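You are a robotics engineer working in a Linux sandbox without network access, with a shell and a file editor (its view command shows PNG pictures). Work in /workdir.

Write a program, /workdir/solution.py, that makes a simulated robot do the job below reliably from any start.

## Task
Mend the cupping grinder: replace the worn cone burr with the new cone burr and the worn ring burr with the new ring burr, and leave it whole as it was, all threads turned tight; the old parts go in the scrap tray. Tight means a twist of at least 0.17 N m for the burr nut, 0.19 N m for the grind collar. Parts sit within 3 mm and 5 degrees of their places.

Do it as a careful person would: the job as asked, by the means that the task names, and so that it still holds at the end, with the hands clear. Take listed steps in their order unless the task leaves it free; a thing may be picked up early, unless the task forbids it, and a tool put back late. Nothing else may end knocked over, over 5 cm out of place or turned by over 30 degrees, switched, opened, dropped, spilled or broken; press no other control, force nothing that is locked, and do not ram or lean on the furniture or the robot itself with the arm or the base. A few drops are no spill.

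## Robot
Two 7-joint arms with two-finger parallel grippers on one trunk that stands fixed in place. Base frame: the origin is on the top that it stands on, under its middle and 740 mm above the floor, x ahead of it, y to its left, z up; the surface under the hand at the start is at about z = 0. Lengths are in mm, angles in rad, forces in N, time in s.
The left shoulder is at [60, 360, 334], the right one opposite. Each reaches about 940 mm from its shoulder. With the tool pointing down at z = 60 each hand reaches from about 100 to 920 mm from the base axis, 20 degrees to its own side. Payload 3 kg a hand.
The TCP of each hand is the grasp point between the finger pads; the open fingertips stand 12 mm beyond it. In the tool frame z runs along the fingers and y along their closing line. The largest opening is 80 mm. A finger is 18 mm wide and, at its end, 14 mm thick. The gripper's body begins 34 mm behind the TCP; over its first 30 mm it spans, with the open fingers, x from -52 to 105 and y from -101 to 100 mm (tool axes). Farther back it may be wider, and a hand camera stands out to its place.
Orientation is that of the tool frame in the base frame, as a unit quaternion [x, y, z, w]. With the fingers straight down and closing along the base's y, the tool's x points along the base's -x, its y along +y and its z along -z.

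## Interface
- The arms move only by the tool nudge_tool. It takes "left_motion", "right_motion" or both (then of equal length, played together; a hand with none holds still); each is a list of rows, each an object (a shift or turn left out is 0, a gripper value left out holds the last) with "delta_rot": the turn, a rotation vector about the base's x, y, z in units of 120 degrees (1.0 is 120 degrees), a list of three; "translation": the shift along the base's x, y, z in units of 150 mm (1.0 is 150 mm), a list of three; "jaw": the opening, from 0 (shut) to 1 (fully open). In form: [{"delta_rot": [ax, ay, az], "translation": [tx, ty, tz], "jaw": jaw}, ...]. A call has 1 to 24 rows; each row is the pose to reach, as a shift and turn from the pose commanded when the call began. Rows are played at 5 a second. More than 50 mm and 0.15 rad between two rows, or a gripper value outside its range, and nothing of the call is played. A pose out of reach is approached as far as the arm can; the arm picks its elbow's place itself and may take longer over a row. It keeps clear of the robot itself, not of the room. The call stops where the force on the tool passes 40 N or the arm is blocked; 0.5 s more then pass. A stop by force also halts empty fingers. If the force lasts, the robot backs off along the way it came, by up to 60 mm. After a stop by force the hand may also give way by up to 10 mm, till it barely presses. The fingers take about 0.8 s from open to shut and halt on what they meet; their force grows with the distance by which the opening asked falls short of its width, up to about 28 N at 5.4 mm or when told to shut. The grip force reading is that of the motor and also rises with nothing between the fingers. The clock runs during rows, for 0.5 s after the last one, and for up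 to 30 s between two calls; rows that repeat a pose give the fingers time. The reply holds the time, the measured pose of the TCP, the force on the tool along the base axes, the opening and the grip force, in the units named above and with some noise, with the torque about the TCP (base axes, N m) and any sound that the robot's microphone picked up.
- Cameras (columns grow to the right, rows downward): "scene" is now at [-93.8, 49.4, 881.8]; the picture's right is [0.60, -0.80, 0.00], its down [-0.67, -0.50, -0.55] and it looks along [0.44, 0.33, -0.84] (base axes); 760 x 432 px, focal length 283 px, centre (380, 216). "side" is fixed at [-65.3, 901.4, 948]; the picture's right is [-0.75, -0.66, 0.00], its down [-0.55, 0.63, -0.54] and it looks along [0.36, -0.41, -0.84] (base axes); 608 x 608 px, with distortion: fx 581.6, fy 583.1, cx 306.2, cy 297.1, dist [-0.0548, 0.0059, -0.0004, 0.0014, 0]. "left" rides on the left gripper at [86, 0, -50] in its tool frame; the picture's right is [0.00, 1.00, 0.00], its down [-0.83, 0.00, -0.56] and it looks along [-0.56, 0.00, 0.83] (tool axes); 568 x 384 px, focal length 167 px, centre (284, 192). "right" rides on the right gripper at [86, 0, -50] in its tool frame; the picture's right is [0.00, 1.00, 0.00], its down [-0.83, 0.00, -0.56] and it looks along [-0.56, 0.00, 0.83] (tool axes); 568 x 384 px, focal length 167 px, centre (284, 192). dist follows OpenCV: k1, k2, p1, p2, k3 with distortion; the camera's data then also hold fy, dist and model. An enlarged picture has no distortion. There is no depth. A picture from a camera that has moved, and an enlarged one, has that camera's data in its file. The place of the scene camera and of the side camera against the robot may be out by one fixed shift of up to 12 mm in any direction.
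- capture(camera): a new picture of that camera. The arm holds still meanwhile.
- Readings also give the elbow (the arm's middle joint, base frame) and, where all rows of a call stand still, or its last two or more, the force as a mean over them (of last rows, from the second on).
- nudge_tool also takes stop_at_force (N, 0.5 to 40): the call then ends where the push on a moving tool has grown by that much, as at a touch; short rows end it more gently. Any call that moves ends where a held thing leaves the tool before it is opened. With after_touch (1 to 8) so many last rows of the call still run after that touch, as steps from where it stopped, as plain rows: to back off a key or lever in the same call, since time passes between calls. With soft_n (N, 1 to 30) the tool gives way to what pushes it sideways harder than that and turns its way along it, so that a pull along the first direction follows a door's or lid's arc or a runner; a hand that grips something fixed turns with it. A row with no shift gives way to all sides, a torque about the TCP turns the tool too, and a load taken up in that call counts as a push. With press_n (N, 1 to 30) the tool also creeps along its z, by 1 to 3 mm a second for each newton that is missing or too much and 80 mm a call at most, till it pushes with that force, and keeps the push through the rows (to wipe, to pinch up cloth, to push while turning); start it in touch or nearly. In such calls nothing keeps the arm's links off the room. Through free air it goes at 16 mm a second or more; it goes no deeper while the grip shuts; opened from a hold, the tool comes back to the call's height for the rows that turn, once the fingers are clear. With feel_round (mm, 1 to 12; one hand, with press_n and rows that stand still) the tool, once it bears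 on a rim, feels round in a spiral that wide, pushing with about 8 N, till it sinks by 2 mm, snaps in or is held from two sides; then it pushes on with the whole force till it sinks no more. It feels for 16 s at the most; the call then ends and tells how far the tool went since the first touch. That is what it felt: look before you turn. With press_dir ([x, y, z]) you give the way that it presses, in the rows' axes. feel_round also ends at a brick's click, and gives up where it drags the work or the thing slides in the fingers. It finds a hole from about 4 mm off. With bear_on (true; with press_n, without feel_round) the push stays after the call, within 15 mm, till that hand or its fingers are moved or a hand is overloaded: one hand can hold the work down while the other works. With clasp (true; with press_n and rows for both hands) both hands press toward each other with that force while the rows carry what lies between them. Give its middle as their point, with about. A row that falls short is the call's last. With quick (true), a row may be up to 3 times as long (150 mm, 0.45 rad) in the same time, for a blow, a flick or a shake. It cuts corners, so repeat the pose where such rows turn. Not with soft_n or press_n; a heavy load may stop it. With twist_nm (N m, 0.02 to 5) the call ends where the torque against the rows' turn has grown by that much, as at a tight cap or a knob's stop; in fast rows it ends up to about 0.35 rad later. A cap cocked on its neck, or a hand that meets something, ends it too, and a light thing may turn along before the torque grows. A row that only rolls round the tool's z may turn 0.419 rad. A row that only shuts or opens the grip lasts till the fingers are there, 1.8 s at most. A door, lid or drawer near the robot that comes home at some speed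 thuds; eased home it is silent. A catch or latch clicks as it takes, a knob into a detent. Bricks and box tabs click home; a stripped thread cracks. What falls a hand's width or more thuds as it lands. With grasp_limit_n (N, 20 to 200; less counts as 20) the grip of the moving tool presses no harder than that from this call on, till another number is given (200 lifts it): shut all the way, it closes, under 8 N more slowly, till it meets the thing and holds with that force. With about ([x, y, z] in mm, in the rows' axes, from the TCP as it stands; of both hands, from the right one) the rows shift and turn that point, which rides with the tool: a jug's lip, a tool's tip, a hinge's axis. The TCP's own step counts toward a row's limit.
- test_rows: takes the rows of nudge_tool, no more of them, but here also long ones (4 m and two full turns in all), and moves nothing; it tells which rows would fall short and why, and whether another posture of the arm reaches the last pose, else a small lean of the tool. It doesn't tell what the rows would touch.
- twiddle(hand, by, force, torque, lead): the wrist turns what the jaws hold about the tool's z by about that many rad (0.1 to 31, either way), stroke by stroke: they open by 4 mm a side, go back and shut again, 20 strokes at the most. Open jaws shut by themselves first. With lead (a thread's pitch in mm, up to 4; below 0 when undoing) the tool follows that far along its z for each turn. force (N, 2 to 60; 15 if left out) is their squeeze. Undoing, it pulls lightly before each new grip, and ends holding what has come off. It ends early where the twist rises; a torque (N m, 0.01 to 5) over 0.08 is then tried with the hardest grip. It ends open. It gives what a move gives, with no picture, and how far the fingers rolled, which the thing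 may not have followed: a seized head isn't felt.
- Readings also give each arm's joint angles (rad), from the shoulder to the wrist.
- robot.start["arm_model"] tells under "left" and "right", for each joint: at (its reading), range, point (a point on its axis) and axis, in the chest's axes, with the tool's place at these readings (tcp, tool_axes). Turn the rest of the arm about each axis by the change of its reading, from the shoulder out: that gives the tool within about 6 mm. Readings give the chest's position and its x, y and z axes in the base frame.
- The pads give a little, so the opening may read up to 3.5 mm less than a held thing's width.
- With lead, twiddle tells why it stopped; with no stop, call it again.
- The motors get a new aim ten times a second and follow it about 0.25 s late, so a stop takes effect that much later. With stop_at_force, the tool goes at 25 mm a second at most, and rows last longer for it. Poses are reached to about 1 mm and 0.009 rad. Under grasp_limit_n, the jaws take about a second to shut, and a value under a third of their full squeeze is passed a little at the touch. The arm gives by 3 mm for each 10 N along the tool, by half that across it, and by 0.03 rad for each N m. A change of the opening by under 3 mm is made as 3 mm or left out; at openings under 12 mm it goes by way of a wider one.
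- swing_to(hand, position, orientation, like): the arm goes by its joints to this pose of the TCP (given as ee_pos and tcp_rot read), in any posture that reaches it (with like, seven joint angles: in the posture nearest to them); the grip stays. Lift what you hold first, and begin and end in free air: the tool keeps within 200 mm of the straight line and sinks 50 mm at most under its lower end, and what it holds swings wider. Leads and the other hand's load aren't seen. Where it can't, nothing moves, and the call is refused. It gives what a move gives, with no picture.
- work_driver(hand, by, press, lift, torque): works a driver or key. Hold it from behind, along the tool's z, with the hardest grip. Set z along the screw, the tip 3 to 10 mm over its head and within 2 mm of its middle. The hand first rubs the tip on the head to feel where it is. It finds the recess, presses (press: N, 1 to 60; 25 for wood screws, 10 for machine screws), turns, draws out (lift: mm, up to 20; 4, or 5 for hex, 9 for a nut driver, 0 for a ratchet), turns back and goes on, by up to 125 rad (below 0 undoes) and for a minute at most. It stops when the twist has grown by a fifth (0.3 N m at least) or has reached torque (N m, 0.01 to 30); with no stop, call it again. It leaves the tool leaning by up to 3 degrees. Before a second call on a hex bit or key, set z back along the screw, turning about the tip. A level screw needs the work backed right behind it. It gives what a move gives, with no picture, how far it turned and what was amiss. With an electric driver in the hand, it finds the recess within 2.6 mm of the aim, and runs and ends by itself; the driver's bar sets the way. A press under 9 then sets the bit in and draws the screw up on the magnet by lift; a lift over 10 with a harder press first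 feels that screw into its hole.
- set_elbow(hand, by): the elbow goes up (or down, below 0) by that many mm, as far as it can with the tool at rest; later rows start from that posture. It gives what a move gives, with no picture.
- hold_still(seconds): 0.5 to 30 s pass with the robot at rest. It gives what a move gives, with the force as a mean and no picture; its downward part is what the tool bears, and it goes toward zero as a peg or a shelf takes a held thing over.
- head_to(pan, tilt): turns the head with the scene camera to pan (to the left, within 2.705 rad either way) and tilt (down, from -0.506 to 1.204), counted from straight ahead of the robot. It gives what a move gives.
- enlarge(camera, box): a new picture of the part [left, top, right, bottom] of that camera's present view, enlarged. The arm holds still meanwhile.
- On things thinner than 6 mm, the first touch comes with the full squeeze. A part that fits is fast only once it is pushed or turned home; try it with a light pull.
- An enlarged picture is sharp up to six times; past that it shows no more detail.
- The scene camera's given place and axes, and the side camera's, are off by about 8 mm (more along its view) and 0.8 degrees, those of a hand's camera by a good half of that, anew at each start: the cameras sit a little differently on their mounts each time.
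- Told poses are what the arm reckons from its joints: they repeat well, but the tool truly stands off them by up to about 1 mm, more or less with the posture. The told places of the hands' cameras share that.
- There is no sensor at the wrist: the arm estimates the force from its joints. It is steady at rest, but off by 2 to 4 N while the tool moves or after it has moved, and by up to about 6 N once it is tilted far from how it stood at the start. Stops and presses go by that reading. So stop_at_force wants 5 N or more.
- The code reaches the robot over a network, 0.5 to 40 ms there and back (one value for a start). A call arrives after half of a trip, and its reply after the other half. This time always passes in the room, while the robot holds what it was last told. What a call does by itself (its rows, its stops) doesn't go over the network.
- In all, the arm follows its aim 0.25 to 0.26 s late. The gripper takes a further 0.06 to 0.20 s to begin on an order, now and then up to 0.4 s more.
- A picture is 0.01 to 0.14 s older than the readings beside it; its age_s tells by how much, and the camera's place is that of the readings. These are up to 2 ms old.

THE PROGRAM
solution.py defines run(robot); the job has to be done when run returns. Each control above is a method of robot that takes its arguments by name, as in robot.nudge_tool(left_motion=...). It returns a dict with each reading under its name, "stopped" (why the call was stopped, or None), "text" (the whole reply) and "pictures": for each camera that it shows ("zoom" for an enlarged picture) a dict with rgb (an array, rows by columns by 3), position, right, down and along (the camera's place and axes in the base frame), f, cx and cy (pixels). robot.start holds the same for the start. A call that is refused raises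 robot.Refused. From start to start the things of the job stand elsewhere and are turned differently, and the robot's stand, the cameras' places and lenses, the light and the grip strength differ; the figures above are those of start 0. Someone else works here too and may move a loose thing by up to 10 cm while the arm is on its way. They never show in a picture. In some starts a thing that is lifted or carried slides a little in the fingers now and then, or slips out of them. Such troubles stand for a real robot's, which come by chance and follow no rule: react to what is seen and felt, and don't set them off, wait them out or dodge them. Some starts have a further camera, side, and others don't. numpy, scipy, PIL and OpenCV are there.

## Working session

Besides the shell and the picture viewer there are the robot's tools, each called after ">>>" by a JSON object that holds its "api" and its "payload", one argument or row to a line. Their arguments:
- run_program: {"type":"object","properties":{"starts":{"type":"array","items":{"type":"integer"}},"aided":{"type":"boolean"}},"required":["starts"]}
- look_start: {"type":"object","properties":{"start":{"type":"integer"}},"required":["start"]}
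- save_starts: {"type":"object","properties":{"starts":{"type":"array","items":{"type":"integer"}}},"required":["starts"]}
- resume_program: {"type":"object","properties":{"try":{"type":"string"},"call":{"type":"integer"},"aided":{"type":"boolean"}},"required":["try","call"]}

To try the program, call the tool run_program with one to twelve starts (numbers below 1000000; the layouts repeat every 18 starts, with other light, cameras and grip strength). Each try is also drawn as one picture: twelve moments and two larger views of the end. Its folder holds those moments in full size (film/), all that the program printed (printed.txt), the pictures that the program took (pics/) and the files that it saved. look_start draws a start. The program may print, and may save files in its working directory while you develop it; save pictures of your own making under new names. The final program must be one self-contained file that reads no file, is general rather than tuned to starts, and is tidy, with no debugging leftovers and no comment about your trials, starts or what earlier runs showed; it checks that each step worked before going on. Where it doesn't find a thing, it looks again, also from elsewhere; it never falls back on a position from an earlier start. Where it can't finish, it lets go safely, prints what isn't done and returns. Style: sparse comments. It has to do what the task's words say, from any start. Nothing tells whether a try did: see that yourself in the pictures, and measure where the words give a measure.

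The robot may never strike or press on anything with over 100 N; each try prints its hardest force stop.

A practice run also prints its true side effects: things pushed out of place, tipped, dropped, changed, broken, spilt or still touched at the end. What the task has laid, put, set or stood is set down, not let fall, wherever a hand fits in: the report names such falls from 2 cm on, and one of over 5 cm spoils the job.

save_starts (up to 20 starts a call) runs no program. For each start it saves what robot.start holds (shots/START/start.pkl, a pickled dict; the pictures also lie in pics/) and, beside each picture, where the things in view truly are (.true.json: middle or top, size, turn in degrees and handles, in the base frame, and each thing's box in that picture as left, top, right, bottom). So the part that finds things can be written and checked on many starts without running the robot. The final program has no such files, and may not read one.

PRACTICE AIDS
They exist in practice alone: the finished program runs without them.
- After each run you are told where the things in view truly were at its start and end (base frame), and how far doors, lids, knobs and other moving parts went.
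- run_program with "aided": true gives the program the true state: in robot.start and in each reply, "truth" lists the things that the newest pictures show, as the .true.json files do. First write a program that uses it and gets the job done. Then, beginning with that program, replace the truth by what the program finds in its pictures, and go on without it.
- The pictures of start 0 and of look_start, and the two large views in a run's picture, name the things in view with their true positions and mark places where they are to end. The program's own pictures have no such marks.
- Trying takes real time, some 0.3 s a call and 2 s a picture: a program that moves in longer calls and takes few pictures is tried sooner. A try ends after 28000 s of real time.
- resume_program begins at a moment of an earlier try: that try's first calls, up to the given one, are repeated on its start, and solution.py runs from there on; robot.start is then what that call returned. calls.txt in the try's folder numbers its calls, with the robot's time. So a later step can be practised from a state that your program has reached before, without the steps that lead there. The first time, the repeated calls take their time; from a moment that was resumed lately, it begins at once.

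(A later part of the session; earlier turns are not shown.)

```bash
cd /workdir; ls runs/020_start47; grep -n "^screw_on\|^insert\|^install" runs/020_start47/log.txt; sed -n '/^insert..*/,$p' runs/020_start47/log.txt | awk '/^screw_on/{f=1} f' | cut -c1-190 | head -150
```

```text
calls.txt
film
film.png
log.txt
pics
printed.txt
rec.pkl
solution.py
states.pkl
278:install ['new cone burr'] #245 real=448 cpu=19
292:insert ['left'] #257 real=467 cpu=21
319:install ['burr nut'] #282 real=503 cpu=21
330:insert ['left'] #291 real=515 cpu=22
340:screw_on ['left'] #300 real=533 cpu=23
screw_on ['left'] #300 real=533 cpu=23
  #301 t=408 l n13 d=[0.0 0.0 -1.0] rz=-4.95 p=[355.6 200.1 170.1] yaw=2.54 tilt=0.002 F=[-3.4 0.8 0.6] Tz=0.18 o=21.8 m=0.14  
  #302 t=410 l n2 d=[0.0 0.0 0.0] rz=0.00 jaw=36 p=[355.6 200.1 170.1] yaw=2.55 tilt=0.003 F=[0.2 -1.1 -0.3] Tz=0.15 o=35.7 m=0.14  
  #303 t=413 l n12 d=[0.0 0.0 0.0] rz=4.67 p=[357.2 200.4 170.6] yaw=0.92 tilt=0.006 F=[0.4 0.5 -0.5] Tz=0.03 o=35.7 m=0.13  
  #304 t=414 l n1 d=[-0.1 -0.5 -0.4] rz=0.00 p=[356.7 200.4 169.7] yaw=0.92 tilt=0.002 F=[-0.7 0.7 1.5] Tz=0.06 o=35.7 m=0.12  
  #305 t=414 l n1 d=[0.4 -0.5 0.5] rz=0.00 p=[357.3 199.5 170.6] yaw=0.92 tilt=0.003 F=[-0.2 0.0 -0.5] Tz=0.10 o=35.7 m=0.13  
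  #306 t=415 l n2 d=[0.0 0.0 0.0] rz=0.00 jaw=0 p=[356.1 200.1 170.3] yaw=0.92 tilt=0.002 F=[-2.5 4.0 1.3] Tz=0.19 o=21.8 m=0.12  
  #307 t=418 l n12 d=[0.0 0.0 -0.9] rz=-4.69 p=[355.6 200.1 169.2] yaw=2.51 tilt=0.002 F=[-5.3 -0.9 2.9] Tz=0.06 o=21.8 m=0.14  
  #308 t=420 l n2 d=[0.0 0.0 0.0] rz=0.00 jaw=36 p=[355.6 200.2 169.2] yaw=2.51 tilt=0.002 F=[0.9 -2.1 0.7] Tz=0.05 o=35.7 m=0.14  
  #309 t=423 l n12 d=[0.0 0.0 0.0] rz=4.72 p=[356.9 199.0 169.9] yaw=0.95 tilt=0.002 F=[-1.1 -0.9 1.1] Tz=0.09 o=35.7 m=0.13  
  #310 t=423 l n1 d=[0.2 0.9 -0.6] rz=-0.00 p=[357.6 200.1 168.8] yaw=0.94 tilt=0.003 F=[0.6 0.3 0.7] Tz=0.20 o=35.7 m=0.13  
  #311 t=424 l n1 d=[-0.5 -0.2 0.5] rz=0.01 p=[356.3 200.0 169.8] yaw=0.95 tilt=0.006 F=[0.3 1.4 0.3] Tz=0.18 o=35.7 m=0.12  
  #312 t=425 l n1 d=[0.8 -0.1 -0.5] rz=-0.00 p=[357.6 200.4 168.7] yaw=0.95 tilt=0.003 F=[1.3 0.1 1.2] Tz=0.25 o=35.7 m=0.13  
  #313 t=426 l n1 d=[-0.5 -0.5 0.6] rz=0.00 p=[356.6 198.9 169.7] yaw=0.95 tilt=0.002 F=[1.5 1.9 1.0] Tz=0.26 o=35.7 m=0.13  
  #314 t=427 l n2 d=[0.0 0.0 0.0] rz=0.00 jaw=0 p=[355.9 199.6 168.9] yaw=0.96 tilt=0.006 F=[-2.9 4.0 1.3] Tz=0.18 o=21.8 m=0.12  
  #315 t=430 l n12 d=[0.0 0.0 -0.9] rz=-4.72 p=[356.0 199.6 168.0] yaw=2.52 tilt=0.006 F=[-5.3 1.9 2.1] Tz=0.15 o=21.8 m=0.14  
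  #316 t=431 l n2 d=[0.0 0.0 0.0] rz=0.00 jaw=36 p=[356.0 199.6 167.9] yaw=2.52 tilt=0.006 F=[-0.2 -0.1 0.6] Tz=0.17 o=35.7 m=0.14  
  #317 t=434 l n12 d=[0.0 0.0 0.0] rz=4.72 p=[357.2 199.4 168.3] yaw=0.95 tilt=0.004 F=[1.2 -1.0 2.3] Tz=0.07 o=35.7 m=0.12  
  #318 t=436 l n2 d=[0.0 0.0 0.0] rz=0.00 jaw=0 p=[356.0 200.0 167.8] yaw=0.96 tilt=0.003 F=[-3.4 1.9 1.0] Tz=0.00 o=21.8 m=0.12  
  #319 t=438 l n12 d=[0.0 0.0 -0.9] rz=-4.72 p=[355.9 199.9 166.9] yaw=2.52 tilt=0.008 F=[-3.8 2.9 -0.1] Tz=0.03 o=21.8 m=0.13  
  #320 t=440 l n2 d=[0.0 0.0 0.0] rz=0.00 jaw=36 p=[355.9 199.9 166.9] yaw=2.52 tilt=0.008 F=[0.0 1.5 0.1] Tz=0.03 o=35.7 m=0.13  
  #321 t=443 l n12 d=[0.0 0.0 0.0] rz=4.73 p=[356.8 199.2 167.3] yaw=0.98 tilt=0.004 F=[-0.2 0.0 -0.6] Tz=0.20 o=35.7 m=0.12  
  #322 t=444 l n1 d=[0.3 0.7 0.1] rz=0.00 p=[357.7 199.6 167.6] yaw=0.97 tilt=0.004 F=[0.3 0.4 -0.5] Tz=0.05 o=35.7 m=0.13  
  #323 t=445 l n1 d=[-0.6 0.3 -0.2] rz=0.01 p=[356.4 200.3 167.3] yaw=0.98 tilt=0.004 F=[0.8 0.3 0.4] Tz=0.13 o=35.7 m=0.13  
  #324 t=445 l n1 d=[0.7 -0.4 0.1] rz=0.00 p=[357.7 199.5 167.2] yaw=0.98 tilt=0.006 F=[0.4 0.6 0.9] Tz=0.15 o=35.7 m=0.13  
  #325 t=446 l n1 d=[-0.6 0.4 0.2] rz=0.00 p=[356.6 200.3 168.0] yaw=0.98 tilt=0.010 F=[0.0 -0.5 0.9] Tz=0.15 o=35.7 m=0.12  
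  #326 t=447 l n2 d=[0.0 0.0 0.0] rz=0.00 jaw=0 p=[356.2 200.6 167.8] yaw=0.98 tilt=0.006 F=[-1.5 -0.1 0.7] Tz=0.18 o=21.8 m=0.12  
  #327 t=450 l n12 d=[0.0 0.0 -0.9] rz=-4.73 p=[355.4 200.1 167.0] yaw=2.53 tilt=0.006 F=[-4.5 -0.2 0.8] Tz=0.04 o=21.8 m=0.13  
  #328 t=452 l n2 d=[0.0 0.0 0.0] rz=0.00 jaw=36 p=[355.4 200.1 167.0] yaw=2.52 tilt=0.006 F=[-0.5 -0.6 0.1] Tz=0.06 o=35.7 m=0.13  
  #329 t=454 l n12 d=[0.0 0.0 0.0] rz=4.74 p=[357.0 200.2 166.6] yaw=0.99 tilt=0.009 F=[-0.4 0.1 1.3] Tz=0.18 o=35.7 m=0.12  
  #330 t=456 l n2 d=[0.0 0.0 0.0] rz=0.00 jaw=0 p=[356.5 200.5 166.4] yaw=0.98 tilt=0.008 F=[-2.2 2.9 0.5] Tz=0.13 o=21.8 m=0.12  
  #331 t=458 l n12 d=[0.0 0.0 -0.9] rz=-4.73 p=[355.3 200.2 165.2] yaw=2.53 tilt=0.006 F=[-3.3 2.2 0.5] Tz=0.24 o=21.8 m=0.13  
  #332 t=460 l n2 d=[0.0 0.0 0.0] rz=0.00 jaw=36 p=[355.3 200.2 165.1] yaw=2.53 tilt=0.006 F=[0.9 -0.2 0.7] Tz=0.21 o=35.7 m=0.13  
  #333 t=463 l n12 d=[0.0 0.0 0.0] rz=4.74 p=[356.7 200.4 166.0] yaw=1.00 tilt=0.010 F=[-1.6 0.4 0.1] Tz=0.11 o=35.7 m=0.12  
  #334 t=464 l n1 d=[0.4 -0.5 -0.5] rz=-0.00 p=[356.9 199.7 165.8] yaw=1.00 tilt=0.004 F=[-0.8 0.9 1.0] Tz=0.11 o=35.7 m=0.12  
  #335 t=465 l n2 d=[0.0 0.0 0.0] rz=0.00 jaw=0 p=[356.2 200.3 165.2] yaw=0.99 tilt=0.004 F=[-4.0 2.5 2.5] Tz=0.10 o=21.8 m=0.12  
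  #336 t=468 l n12 d=[0.0 0.0 -0.9] rz=-4.73 p=[355.6 200.1 164.2] yaw=2.55 tilt=0.003 F=[-4.6 3.7 2.2] Tz=0.19 o=21.8 m=0.13  
  #337 t=470 l n2 d=[0.0 0.0 0.0] rz=0.00 jaw=36 p=[355.6 200.1 164.1] yaw=2.55 tilt=0.003 F=[0.8 1.0 0.9] Tz=0.15 o=35.7 m=0.13  
  #338 t=473 l n12 d=[0.0 0.0 0.0] rz=4.74 p=[357.3 200.2 165.4] yaw=1.02 tilt=0.004 F=[0.2 -0.1 -1.5] Tz=0.13 o=35.7 m=0.13  
  #339 t=474 l n1 d=[-0.2 -0.3 -0.8] rz=-0.00 p=[357.6 199.2 163.9] yaw=1.01 tilt=0.004 F=[0.5 -0.9 -0.6] Tz=0.16 o=35.7 m=0.13  
  #340 t=474 l n1 d=[-0.5 0.7 0.7] rz=0.01 p=[356.4 199.8 163.9] yaw=1.02 tilt=0.004 F=[2.2 1.6 0.3] Tz=0.15 o=35.7 m=0.13  
  #341 t=475 l n1 d=[0.7 0.1 0.7] rz=-0.00 p=[357.6 200.1 165.1] yaw=1.02 tilt=0.006 F=[1.0 1.0 0.5] Tz=0.06 o=35.7 m=0.12  
  #342 t=476 l n1 d=[-0.5 -0.2 -0.5] rz=-0.00 p=[356.7 200.2 164.9] yaw=1.02 tilt=0.004 F=[0.9 0.1 -0.4] Tz=-0.02 o=35.7 m=0.13  
  #343 t=477 l n2 d=[0.0 0.0 0.0] rz=0.00 jaw=0 p=[356.2 200.6 164.6] yaw=1.02 tilt=0.006 F=[-1.7 1.7 -0.4] Tz=-0.01 o=21.8 m=0.12  
  #344 t=480 l n12 d=[0.0 0.0 -0.9] rz=-4.74 p=[355.9 200.0 163.6] yaw=2.55 tilt=0.002 F=[-3.8 -1.6 1.2] Tz=0.35 o=21.8 m=0.13  
  #345 t=481 l n2 d=[0.0 0.0 0.0] rz=0.00 jaw=36 p=[355.9 199.9 163.6] yaw=2.55 tilt=0.002 F=[-0.1 0.4 1.2] Tz=0.15 o=35.7 m=0.13  
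  #346 t=484 l n12 d=[0.0 0.0 0.0] rz=4.74 p=[357.0 200.3 163.5] yaw=1.02 tilt=0.006 F=[1.4 -0.5 -0.9] Tz=0.07 o=35.7 m=0.13  
  #347 t=485 l n1 d=[0.1 -0.4 1.0] rz=0.00 p=[357.4 199.9 164.7] yaw=1.02 tilt=0.008 F=[1.3 0.9 0.8] Tz=0.01 o=35.7 m=0.12  
  #348 t=486 l n2 d=[0.0 0.0 0.0] rz=0.00 jaw=0 p=[356.1 200.2 164.0] yaw=1.02 tilt=0.004 F=[-4.7 1.8 2.4] Tz=0.03 o=21.8 m=0.12  
  #349 t=487 l n1 d=[0.0 0.0 0.0] rz=-0.13 p=[356.1 200.0 164.0] yaw=0.89 tilt=0.000 F=[-3.5 2.5 0.4] Tz=0.28 o=21.8 m=0.12  
  #350 t=488 l n1 d=[0.0 0.0 0.0] rz=-0.13 p=[356.0 199.9 164.0] yaw=0.77 tilt=0.002 F=[-4.0 2.0 2.0] Tz=0.55 o=21.8 m=0.12  
  #351 t=488 l n1 d=[0.0 0.0 0.0] rz=-0.13 p=[356.1 200.0 164.1] yaw=0.63 tilt=0.004 F=[-1.4 1.6 1.1] Tz=0.43 o=22.1 m=0.12  
  #352 t=489 l n1 d=[0.0 0.0 0.0] rz=-0.13 p=[356.3 200.1 164.2] yaw=0.50 tilt=0.002 F=[1.1 5.5 1.2] Tz=0.23 o=22.1 m=0.12  
  #353 t=490 l n1 d=[0.0 0.0 0.0] rz=-0.13 p=[356.3 200.0 164.3] yaw=0.37 tilt=0.004 F=[-0.8 3.2 -0.2] Tz=0.26 o=21.8 m=0.12  
  #354 t=491 l n1 d=[0.0 0.0 0.0] rz=-0.13 p=[356.3 200.0 164.4] yaw=0.25 tilt=0.004 F=[-2.2 4.1 1.2] Tz=0.45 o=21.8 m=0.12  
   slips False [356.0, 200.0, 158.0] yaw=105.0 tilt=0
  #356 t=493 l n10 d=[0.0 0.0 -0.8] rz=-4.04 p=[356.9 199.3 164.2] yaw=2.49 tilt=0.004 F=[0.1 -3.1 -0.4] Tz=0.19 o=22.1 m=0.13  
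  #357 t=494 l n2 d=[0.0 0.0 0.0] rz=0.00 jaw=36 p=[356.9 199.3 164.1] yaw=2.49 tilt=0.004 F=[0.2 -1.7 -0.5] Tz=0.09 o=36.0 m=0.13  
  #358 t=497 l n12 d=[0.0 0.0 0.0] rz=4.80 p=[357.3 199.7 164.0] yaw=1.00 tilt=0.006 F=[0.0 0.9 2.0] Tz=0.15 o=36.0 m=0.12  
  #359 t=498 l n2 d=[0.0 0.0 0.0] rz=0.00 jaw=0 p=[356.1 200.1 163.6] yaw=0.99 tilt=0.002 F=[-2.8 3.4 1.8] Tz=0.15 o=22.1 m=0.12  
  #360 t=499 l n1 d=[0.0 0.0 0.0] rz=-0.13 p=[355.9 199.8 163.7] yaw=0.87 tilt=0.006 F=[-1.6 -0.6 2.1] Tz=0.40 o=22.1 m=0.12  
  #361 t=500 l n1 d=[0.0 0.0 0.0] rz=-0.13 p=[355.9 199.8 163.6] yaw=0.74 tilt=0.004 F=[-4.3 2.9 2.3] Tz=0.31 o=21.8 m=0.12  
  #362 t=501 l n1 d=[0.0 0.0 0.0] rz=-0.13 p=[356.2 200.0 163.6] yaw=0.62 tilt=0.000 F=[-2.5 3.0 2.0] Tz=0.48 o=21.8 m=0.12  
  #363 t=501 l n1 d=[0.0 0.0 0.0] rz=-0.13 p=[356.2 200.0 163.6] yaw=0.49 tilt=0.002 F=[-4.2 3.6 2.2] Tz=0.46 o=22.1 m=0.12  
  #364 t=502 l n1 d=[0.0 0.0 0.0] rz=-0.13 p=[356.4 200.0 163.7] yaw=0.35 tilt=0.003 F=[-3.3 3.0 2.6] Tz=0.34 o=22.1 m=0.12  
  #365 t=503 l n1 d=[0.0 0.0 0.0] rz=-0.13 p=[356.2 199.9 163.6] yaw=0.22 tilt=0.006 F=[-0.9 3.9 1.0] Tz=0.30 o=21.8 m=0.12  
   slips False [356.0, 200.0, 158.0] yaw=101.0 tilt=0
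  #367 t=504 l n10 d=[0.0 0.0 -0.8] rz=-4.01 p=[357.0 199.8 163.6] yaw=-0.20 tilt=0.004 F=[-0.9 0.8 -0.8] Tz=0.15 o=22.1 m=0.12 STOP stopped in row 3 (left hand): the force on the tool passe
  #368 t=505 l n1 d=[0.0 0.0 0.0] rz=-0.13 p=[357.1 199.7 163.6] yaw=-0.32 tilt=0.004 F=[0.7 0.1 1.7] Tz=0.37 o=21.8 m=0.12  
  #369 t=505 l n1 d=[0.0 0.0 0.0] rz=-0.13 p=[357.2 199.4 163.6] yaw=-0.44 tilt=0.004 F=[-0.2 0.0 -0.5] Tz=0.56 o=22.1 m=0.13  
  #370 t=506 l n1 d=[0.0 0.0 0.0] rz=-0.13 p=[357.0 199.3 163.6] yaw=-0.58 tilt=0.004 F=[-0.6 -3.6 1.2] Tz=0.44 o=22.1 m=0.12  
  #371 t=507 l n1 d=[0.0 0.0 0.0] rz=-0.13 p=[356.8 199.3 163.6] yaw=-0.71 tilt=0.004 F=[0.8 1.2 1.8] Tz=0.20 o=22.1 m=0.12  
  #372 t=507 l n1 d=[0.0 0.0 0.0] rz=-0.13 p=[356.6 199.3 163.6] yaw=-0.84 tilt=0.004 F=[0.8 0.2 0.4] Tz=0.10 o=21.8 m=0.12  
  #373 t=508 l n1 d=[0.0 0.0 0.0] rz=-0.13 p=[356.7 198.8 163.6] yaw=-0.97 tilt=0.004 F=[-3.5 -2.8 2.1] Tz=0.49 o=22.1 m=0.12  
   slips False [356.0, 200.0, 158.0] yaw=101.0 tilt=0
  #375 t=510 l n8 d=[0.0 0.0 -0.6] rz=-2.92 p=[356.8 199.1 163.1] yaw=2.39 tilt=0.009 F=[-0.9 -2.3 0.6] Tz=0.13 o=22.1 m=0.13  
  #376 t=511 l n2 d=[0.0 0.0 0.0] rz=0.00 jaw=36 p=[356.7 199.1 163.1] yaw=2.39 tilt=0.009 F=[-0.6 -1.0 0.6] Tz=0.06 o=36.0 m=0.13  
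  #377 t=514 l n12 d=[0.0 0.0 0.0] rz=4.91 p=[357.4 200.1 162.7] yaw=1.03 tilt=0.004 F=[0.6 -0.6 0.2] Tz=0.22 o=36.0 m=0.12  
  #378 t=515 l n1 d=[-0.3 -0.2 1.8] rz=-0.00 p=[356.1 200.0 164.8] yaw=1.02 tilt=0.006 F=[0.9 -0.5 -0.1] Tz=0.17 o=36.0 m=0.12  
  #379 t=516 l n1 d=[1.0 -0.1 -0.3] rz=0.01 p=[357.5 199.1 164.6] yaw=1.03 tilt=0.009 F=[1.0 -0.8 -0.7] Tz=0.10 o=36.0 m=0.13  
  #380 t=516 l n1 d=[-0.4 0.8 -0.1] rz=0.00 p=[357.2 200.2 164.8] yaw=1.03 tilt=0.006 F=[0.5 0.2 0.1] Tz=0.05 o=36.0 m=0.12  
  #381 t=518 l n2 d=[0.0 0.0 0.0] rz=0.00 jaw=0 p=[356.4 200.8 164.4] yaw=1.03 tilt=0.004 F=[-1.6 1.8 0.8] Tz=0.28 o=22.1 m=0.12  
  #382 t=518 l n1 d=[0.0 0.0 0.0] rz=-0.13 p=[356.4 200.7 164.4] yaw=0.91 tilt=0.008 F=[-3.7 -1.5 0.8] Tz=0.27 o=22.1 m=0.12  
  #383 t=519 l n1 d=[0.0 0.0 0.0] rz=-0.13 p=[356.4 200.6 164.4] yaw=0.78 tilt=0.008 F=[-6.0 3.6 3.0] Tz=0.19 o=21.8 m=0.13  
  #384 t=520 l n1 d=[0.0 0.0 0.0] rz=-0.13 p=[356.9 200.8 164.3] yaw=0.65 tilt=0.010 F=[-4.5 5.9 -0.1] Tz=0.42 o=21.8 m=0.13  
  #385 t=520 l n1 d=[0.0 0.0 0.0] rz=-0.13 p=[357.0 200.4 164.1] yaw=0.52 tilt=0.008 F=[0.3 2.6 1.0] Tz=0.44 o=22.1 m=0.13  
  #386 t=521 l n1 d=[0.0 0.0 0.0] rz=-0.13 p=[357.3 200.3 164.1] yaw=0.39 tilt=0.006 F=[-1.4 0.3 1.0] Tz=0.49 o=22.1 m=0.13  
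  #387 t=522 l n1 d=[0.0 0.0 0.0] rz=-0.13 p=[357.3 200.1 164.2] yaw=0.25 tilt=0.006 F=[0.3 -0.3 -0.3] Tz=0.22 o=21.8 m=0.13  
   slips False [356.0, 200.0, 158.0] yaw=98.0 tilt=0
  #389 t=524 l n10 d=[0.0 0.0 -0.8] rz=-4.02 p=[357.3 200.0 164.7] yaw=-3.08 tilt=0.007 F=[1.3 1.7 1.4] Tz=0.34 o=21.8 m=0.13 STOP stopped in row 10 (left hand): the force on the tool passed
  #390 t=526 l n2 d=[0.0 0.0 0.0] rz=0.00 jaw=36 p=[357.3 200.0 164.7] yaw=-3.09 tilt=0.006 F=[1.4 0.7 0.9] Tz=0.08 o=35.7 m=0.13  
  #391 t=528 l n11 d=[0.0 0.0 0.0] rz=4.16 p=[357.1 200.2 164.9] yaw=1.08 tilt=0.004 F=[-0.6 0.9 2.6] Tz=0.18 o=35.7 m=0.12  
  #392 t=530 l n2 d=[0.0 0.0 0.0] rz=0.00 jaw=0 p=[356.2 200.4 164.5] yaw=1.07 tilt=0.006 F=[-2.5 1.4 2.9] Tz=0.23 o=21.8 m=0.12  
  #393 t=530 l n1 d=[0.0 0.0 0.0] rz=-0.13 p=[356.3 200.4 164.5] yaw=0.95 tilt=0.011 F=[-4.1 1.8 3.1] Tz=0.43 o=22.1 m=0.12  
  #394 t=531 l n1 d=[0.0 0.0 0.0] rz=-0.13 p=[356.4 200.4 164.4] yaw=0.82 tilt=0.006 F=[-5.9 2.5 1.9] Tz=0.34 o=22.1 m=0.12  
  #395 t=532 l n1 d=[0.0 0.0 0.0] rz=-0.13 p=[356.7 200.6 164.4] yaw=0.69 tilt=0.008 F=[-6.3 2.7 1.9] Tz=0.36 o=21.8 m=0.13  
  #396 t=533 l n1 d=[0.0 0.0 0.0] rz=-0.13 p=[356.7 200.4 164.3] yaw=0.57 tilt=0.008 F=[-3.5 1.6 2.9] Tz=0.61 o=21.8 m=0.12  
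  #397 t=533 l n1 d=[0.0 0.0 0.0] rz=-0.13 p=[356.9 200.6 164.2] yaw=0.44 tilt=0.010 F=[-3.9 1.4 1.6] Tz=0.46 o=22.1 m=0.13  
  #398 t=534 l n1 d=[0.0 0.0 0.0] rz=-0.13 p=[356.7 200.4 164.2] yaw=0.30 tilt=0.010 F=[-2.3 4.6 0.6] Tz=0.45 o=22.1 m=0.13  
   slips False [356.0, 200.0, 158.0] yaw=97.0 tilt=0
  #400 t=535 l n10 d=[0.0 0.0 -0.8] rz=-4.08 p=[357.3 199.9 164.4] yaw=-0.08 tilt=0.010 F=[0.4 -0.1 0.2] Tz=0.32 o=22.1 m=0.13 STOP stopped in row 3 (left hand): the force on the tool passed
  #401 t=536 l n1 d=[0.0 0.0 0.0] rz=-0.13 p=[357.4 199.7 164.4] yaw=-0.21 tilt=0.010 F=[0.0 0.4 0.0] Tz=0.25 o=22.1 m=0.13  
  #402 t=536 l n1 d=[0.0 0.0 0.0] rz=-0.13 p=[357.5 199.4 164.4] yaw=-0.34 tilt=0.010 F=[2.0 -0.6 0.8] Tz=0.21 o=21.8 m=0.13  
  #403 t=537 l n1 d=[0.0 0.0 0.0] rz=-0.13 p=[357.1 199.4 164.4] yaw=-0.46 tilt=0.010 F=[-1.1 0.1 0.0] Tz=0.51 o=21.8 m=0.13  
  #404 t=538 l n1 d=[0.0 0.0 0.0] rz=-0.13 p=[357.1 199.0 164.3] yaw=-0.59 tilt=0.011 F=[-2.0 -2.4 2.2] Tz=0.44 o=22.1 m=0.13  
  #405 t=539 l n1 d=[0.0 0.0 0.0] rz=-0.13 p=[356.6 199.1 164.3] yaw=-0.73 tilt=0.013 F=[-4.7 -2.0 1.8] Tz=0.32 o=22.1 m=0.13  
  #406 t=539 l n1 d=[0.0 0.0 0.0] rz=-0.13 p=[356.9 198.6 164.3] yaw=-0.86 tilt=0.013 F=[-3.2 -4.1 -0.4] Tz=0.24 o=21.8 m=0.13  
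   slips False [356.0, 200.0, 158.0] yaw=96.0 tilt=0
  #408 t=541 l n8 d=[0.0 0.0 -0.6] rz=-3.01 p=[357.1 198.9 163.7] yaw=2.41 tilt=0.011 F=[-0.6 -3.3 1.2] Tz=0.29 o=22.4 m=0.13  
  #409 t=543 l n2 d=[0.0 0.0 0.0] rz=0.00 jaw=36 p=[357.0 198.9 163.6] yaw=2.40 tilt=0.011 F=[0.0 1.5 1.1] Tz=0.08 o=36.0 m=0.13  
  #410 t=546 l n12 d=[0.0 0.0 0.0] rz=4.90 p=[357.1 200.0 163.4] yaw=1.04 tilt=0.013 F=[0.8 -0.1 0.1] Tz=0.04 o=36.0 m=0.13  
  #411 t=547 l n1 d=[-0.0 -0.1 1.1] rz=-0.00 p=[356.9 200.1 164.9] yaw=1.03 tilt=0.006 F=[1.9 0.5 -0.2] Tz=0.03 o=36.0 m=0.12  
  #412 t=548 l n1 d=[0.2 -0.2 -0.4] rz=0.01 p=[357.6 200.1 163.7] yaw=1.04 tilt=0.006 F=[-0.7 0.6 -0.5] Tz=0.11 o=36.0 m=0.13  
  #413 t=548 l n1 d=[-0.5 -0.2 0.8] rz=0.00 p=[357.5 199.8 165.4] yaw=1.04 tilt=0.006 F=[-0.1 -1.2 0.4] Tz=0.19 o=36.0 m=0.13  
  #414 t=549 l n1 d=[-0.4 0.1 -0.9] rz=0.00 p=[356.4 199.5 164.2] yaw=1.05 tilt=0.008 F=[0.1 0.0 1.0] Tz=0.13 o=36.0 m=0.12  
  #415 t=550 l n2 d=[0.0 0.0 0.0] rz=0.00 jaw=0 p=[356.0 199.9 164.1] yaw=1.05 tilt=0.006 F=[-1.4 1.9 0.5] Tz=0.22 o=21.8 m=0.12  
  #416 t=551 l n1 d=[0.0 0.0 0.0] rz=-0.13 p=[355.8 199.7 164.1] yaw=0.92 tilt=0.004 F=[-6.8 2.7 4.2] Tz=0.40 o=22.1 m=0.12  
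  #417 t=552 l n1 d=[0.0 0.0 0.0] rz=-0.13 p=[355.8 199.7 164.0] yaw=0.79 tilt=0.003 F=[-4.7 1.6 1.1] Tz=0.18 o=22.1 m=0.12  
  #418 t=552 l n1 d=[0.0 0.0 0.0] rz=-0.13 p=[355.8 199.8 164.0] yaw=0.66 tilt=0.002 F=[-4.4 1.9 -0.4] Tz=0.26 o=21.8 m=0.12  
  #419 t=553 l n1 d=[0.0 0.0 0.0] rz=-0.13 p=[356.2 200.0 163.9] yaw=0.54 tilt=0.006 F=[-3.8 1.5 1.6] Tz=0.51 o=21.8 m=0.12  
  #420 t=554 l n1 d=[0.0 0.0 0.0] rz=-0.13 p=[356.1 200.0 163.8] yaw=0.40 tilt=0.002 F=[-4.4 3.7 3.2] Tz=0.50 o=22.1 m=0.12  
  #421 t=555 l n1 d=[0.0 0.0 0.0] rz=-0.13 p=[356.1 200.0 163.8] yaw=0.27 tilt=0.004 F=[-4.1 2.2 2.5] Tz=0.26 o=22.1 m=0.12  
   slips False [356.0, 200.0, 158.0] yaw=96.0 tilt=0
  #423 t=557 l n10 d=[0.0 0.0 -0.8] rz=-4.03 p=[357.0 199.2 163.5] yaw=2.52 tilt=0.004 F=[-0.5 -0.4 0.7] Tz=0.27 o=22.1 m=0.13  
TRACE run:1483 > run:1354 > work:1349 > persist:1462 > persist:1339 > g:1453 > install:1323 > g:1453 > screw_on:1268
```

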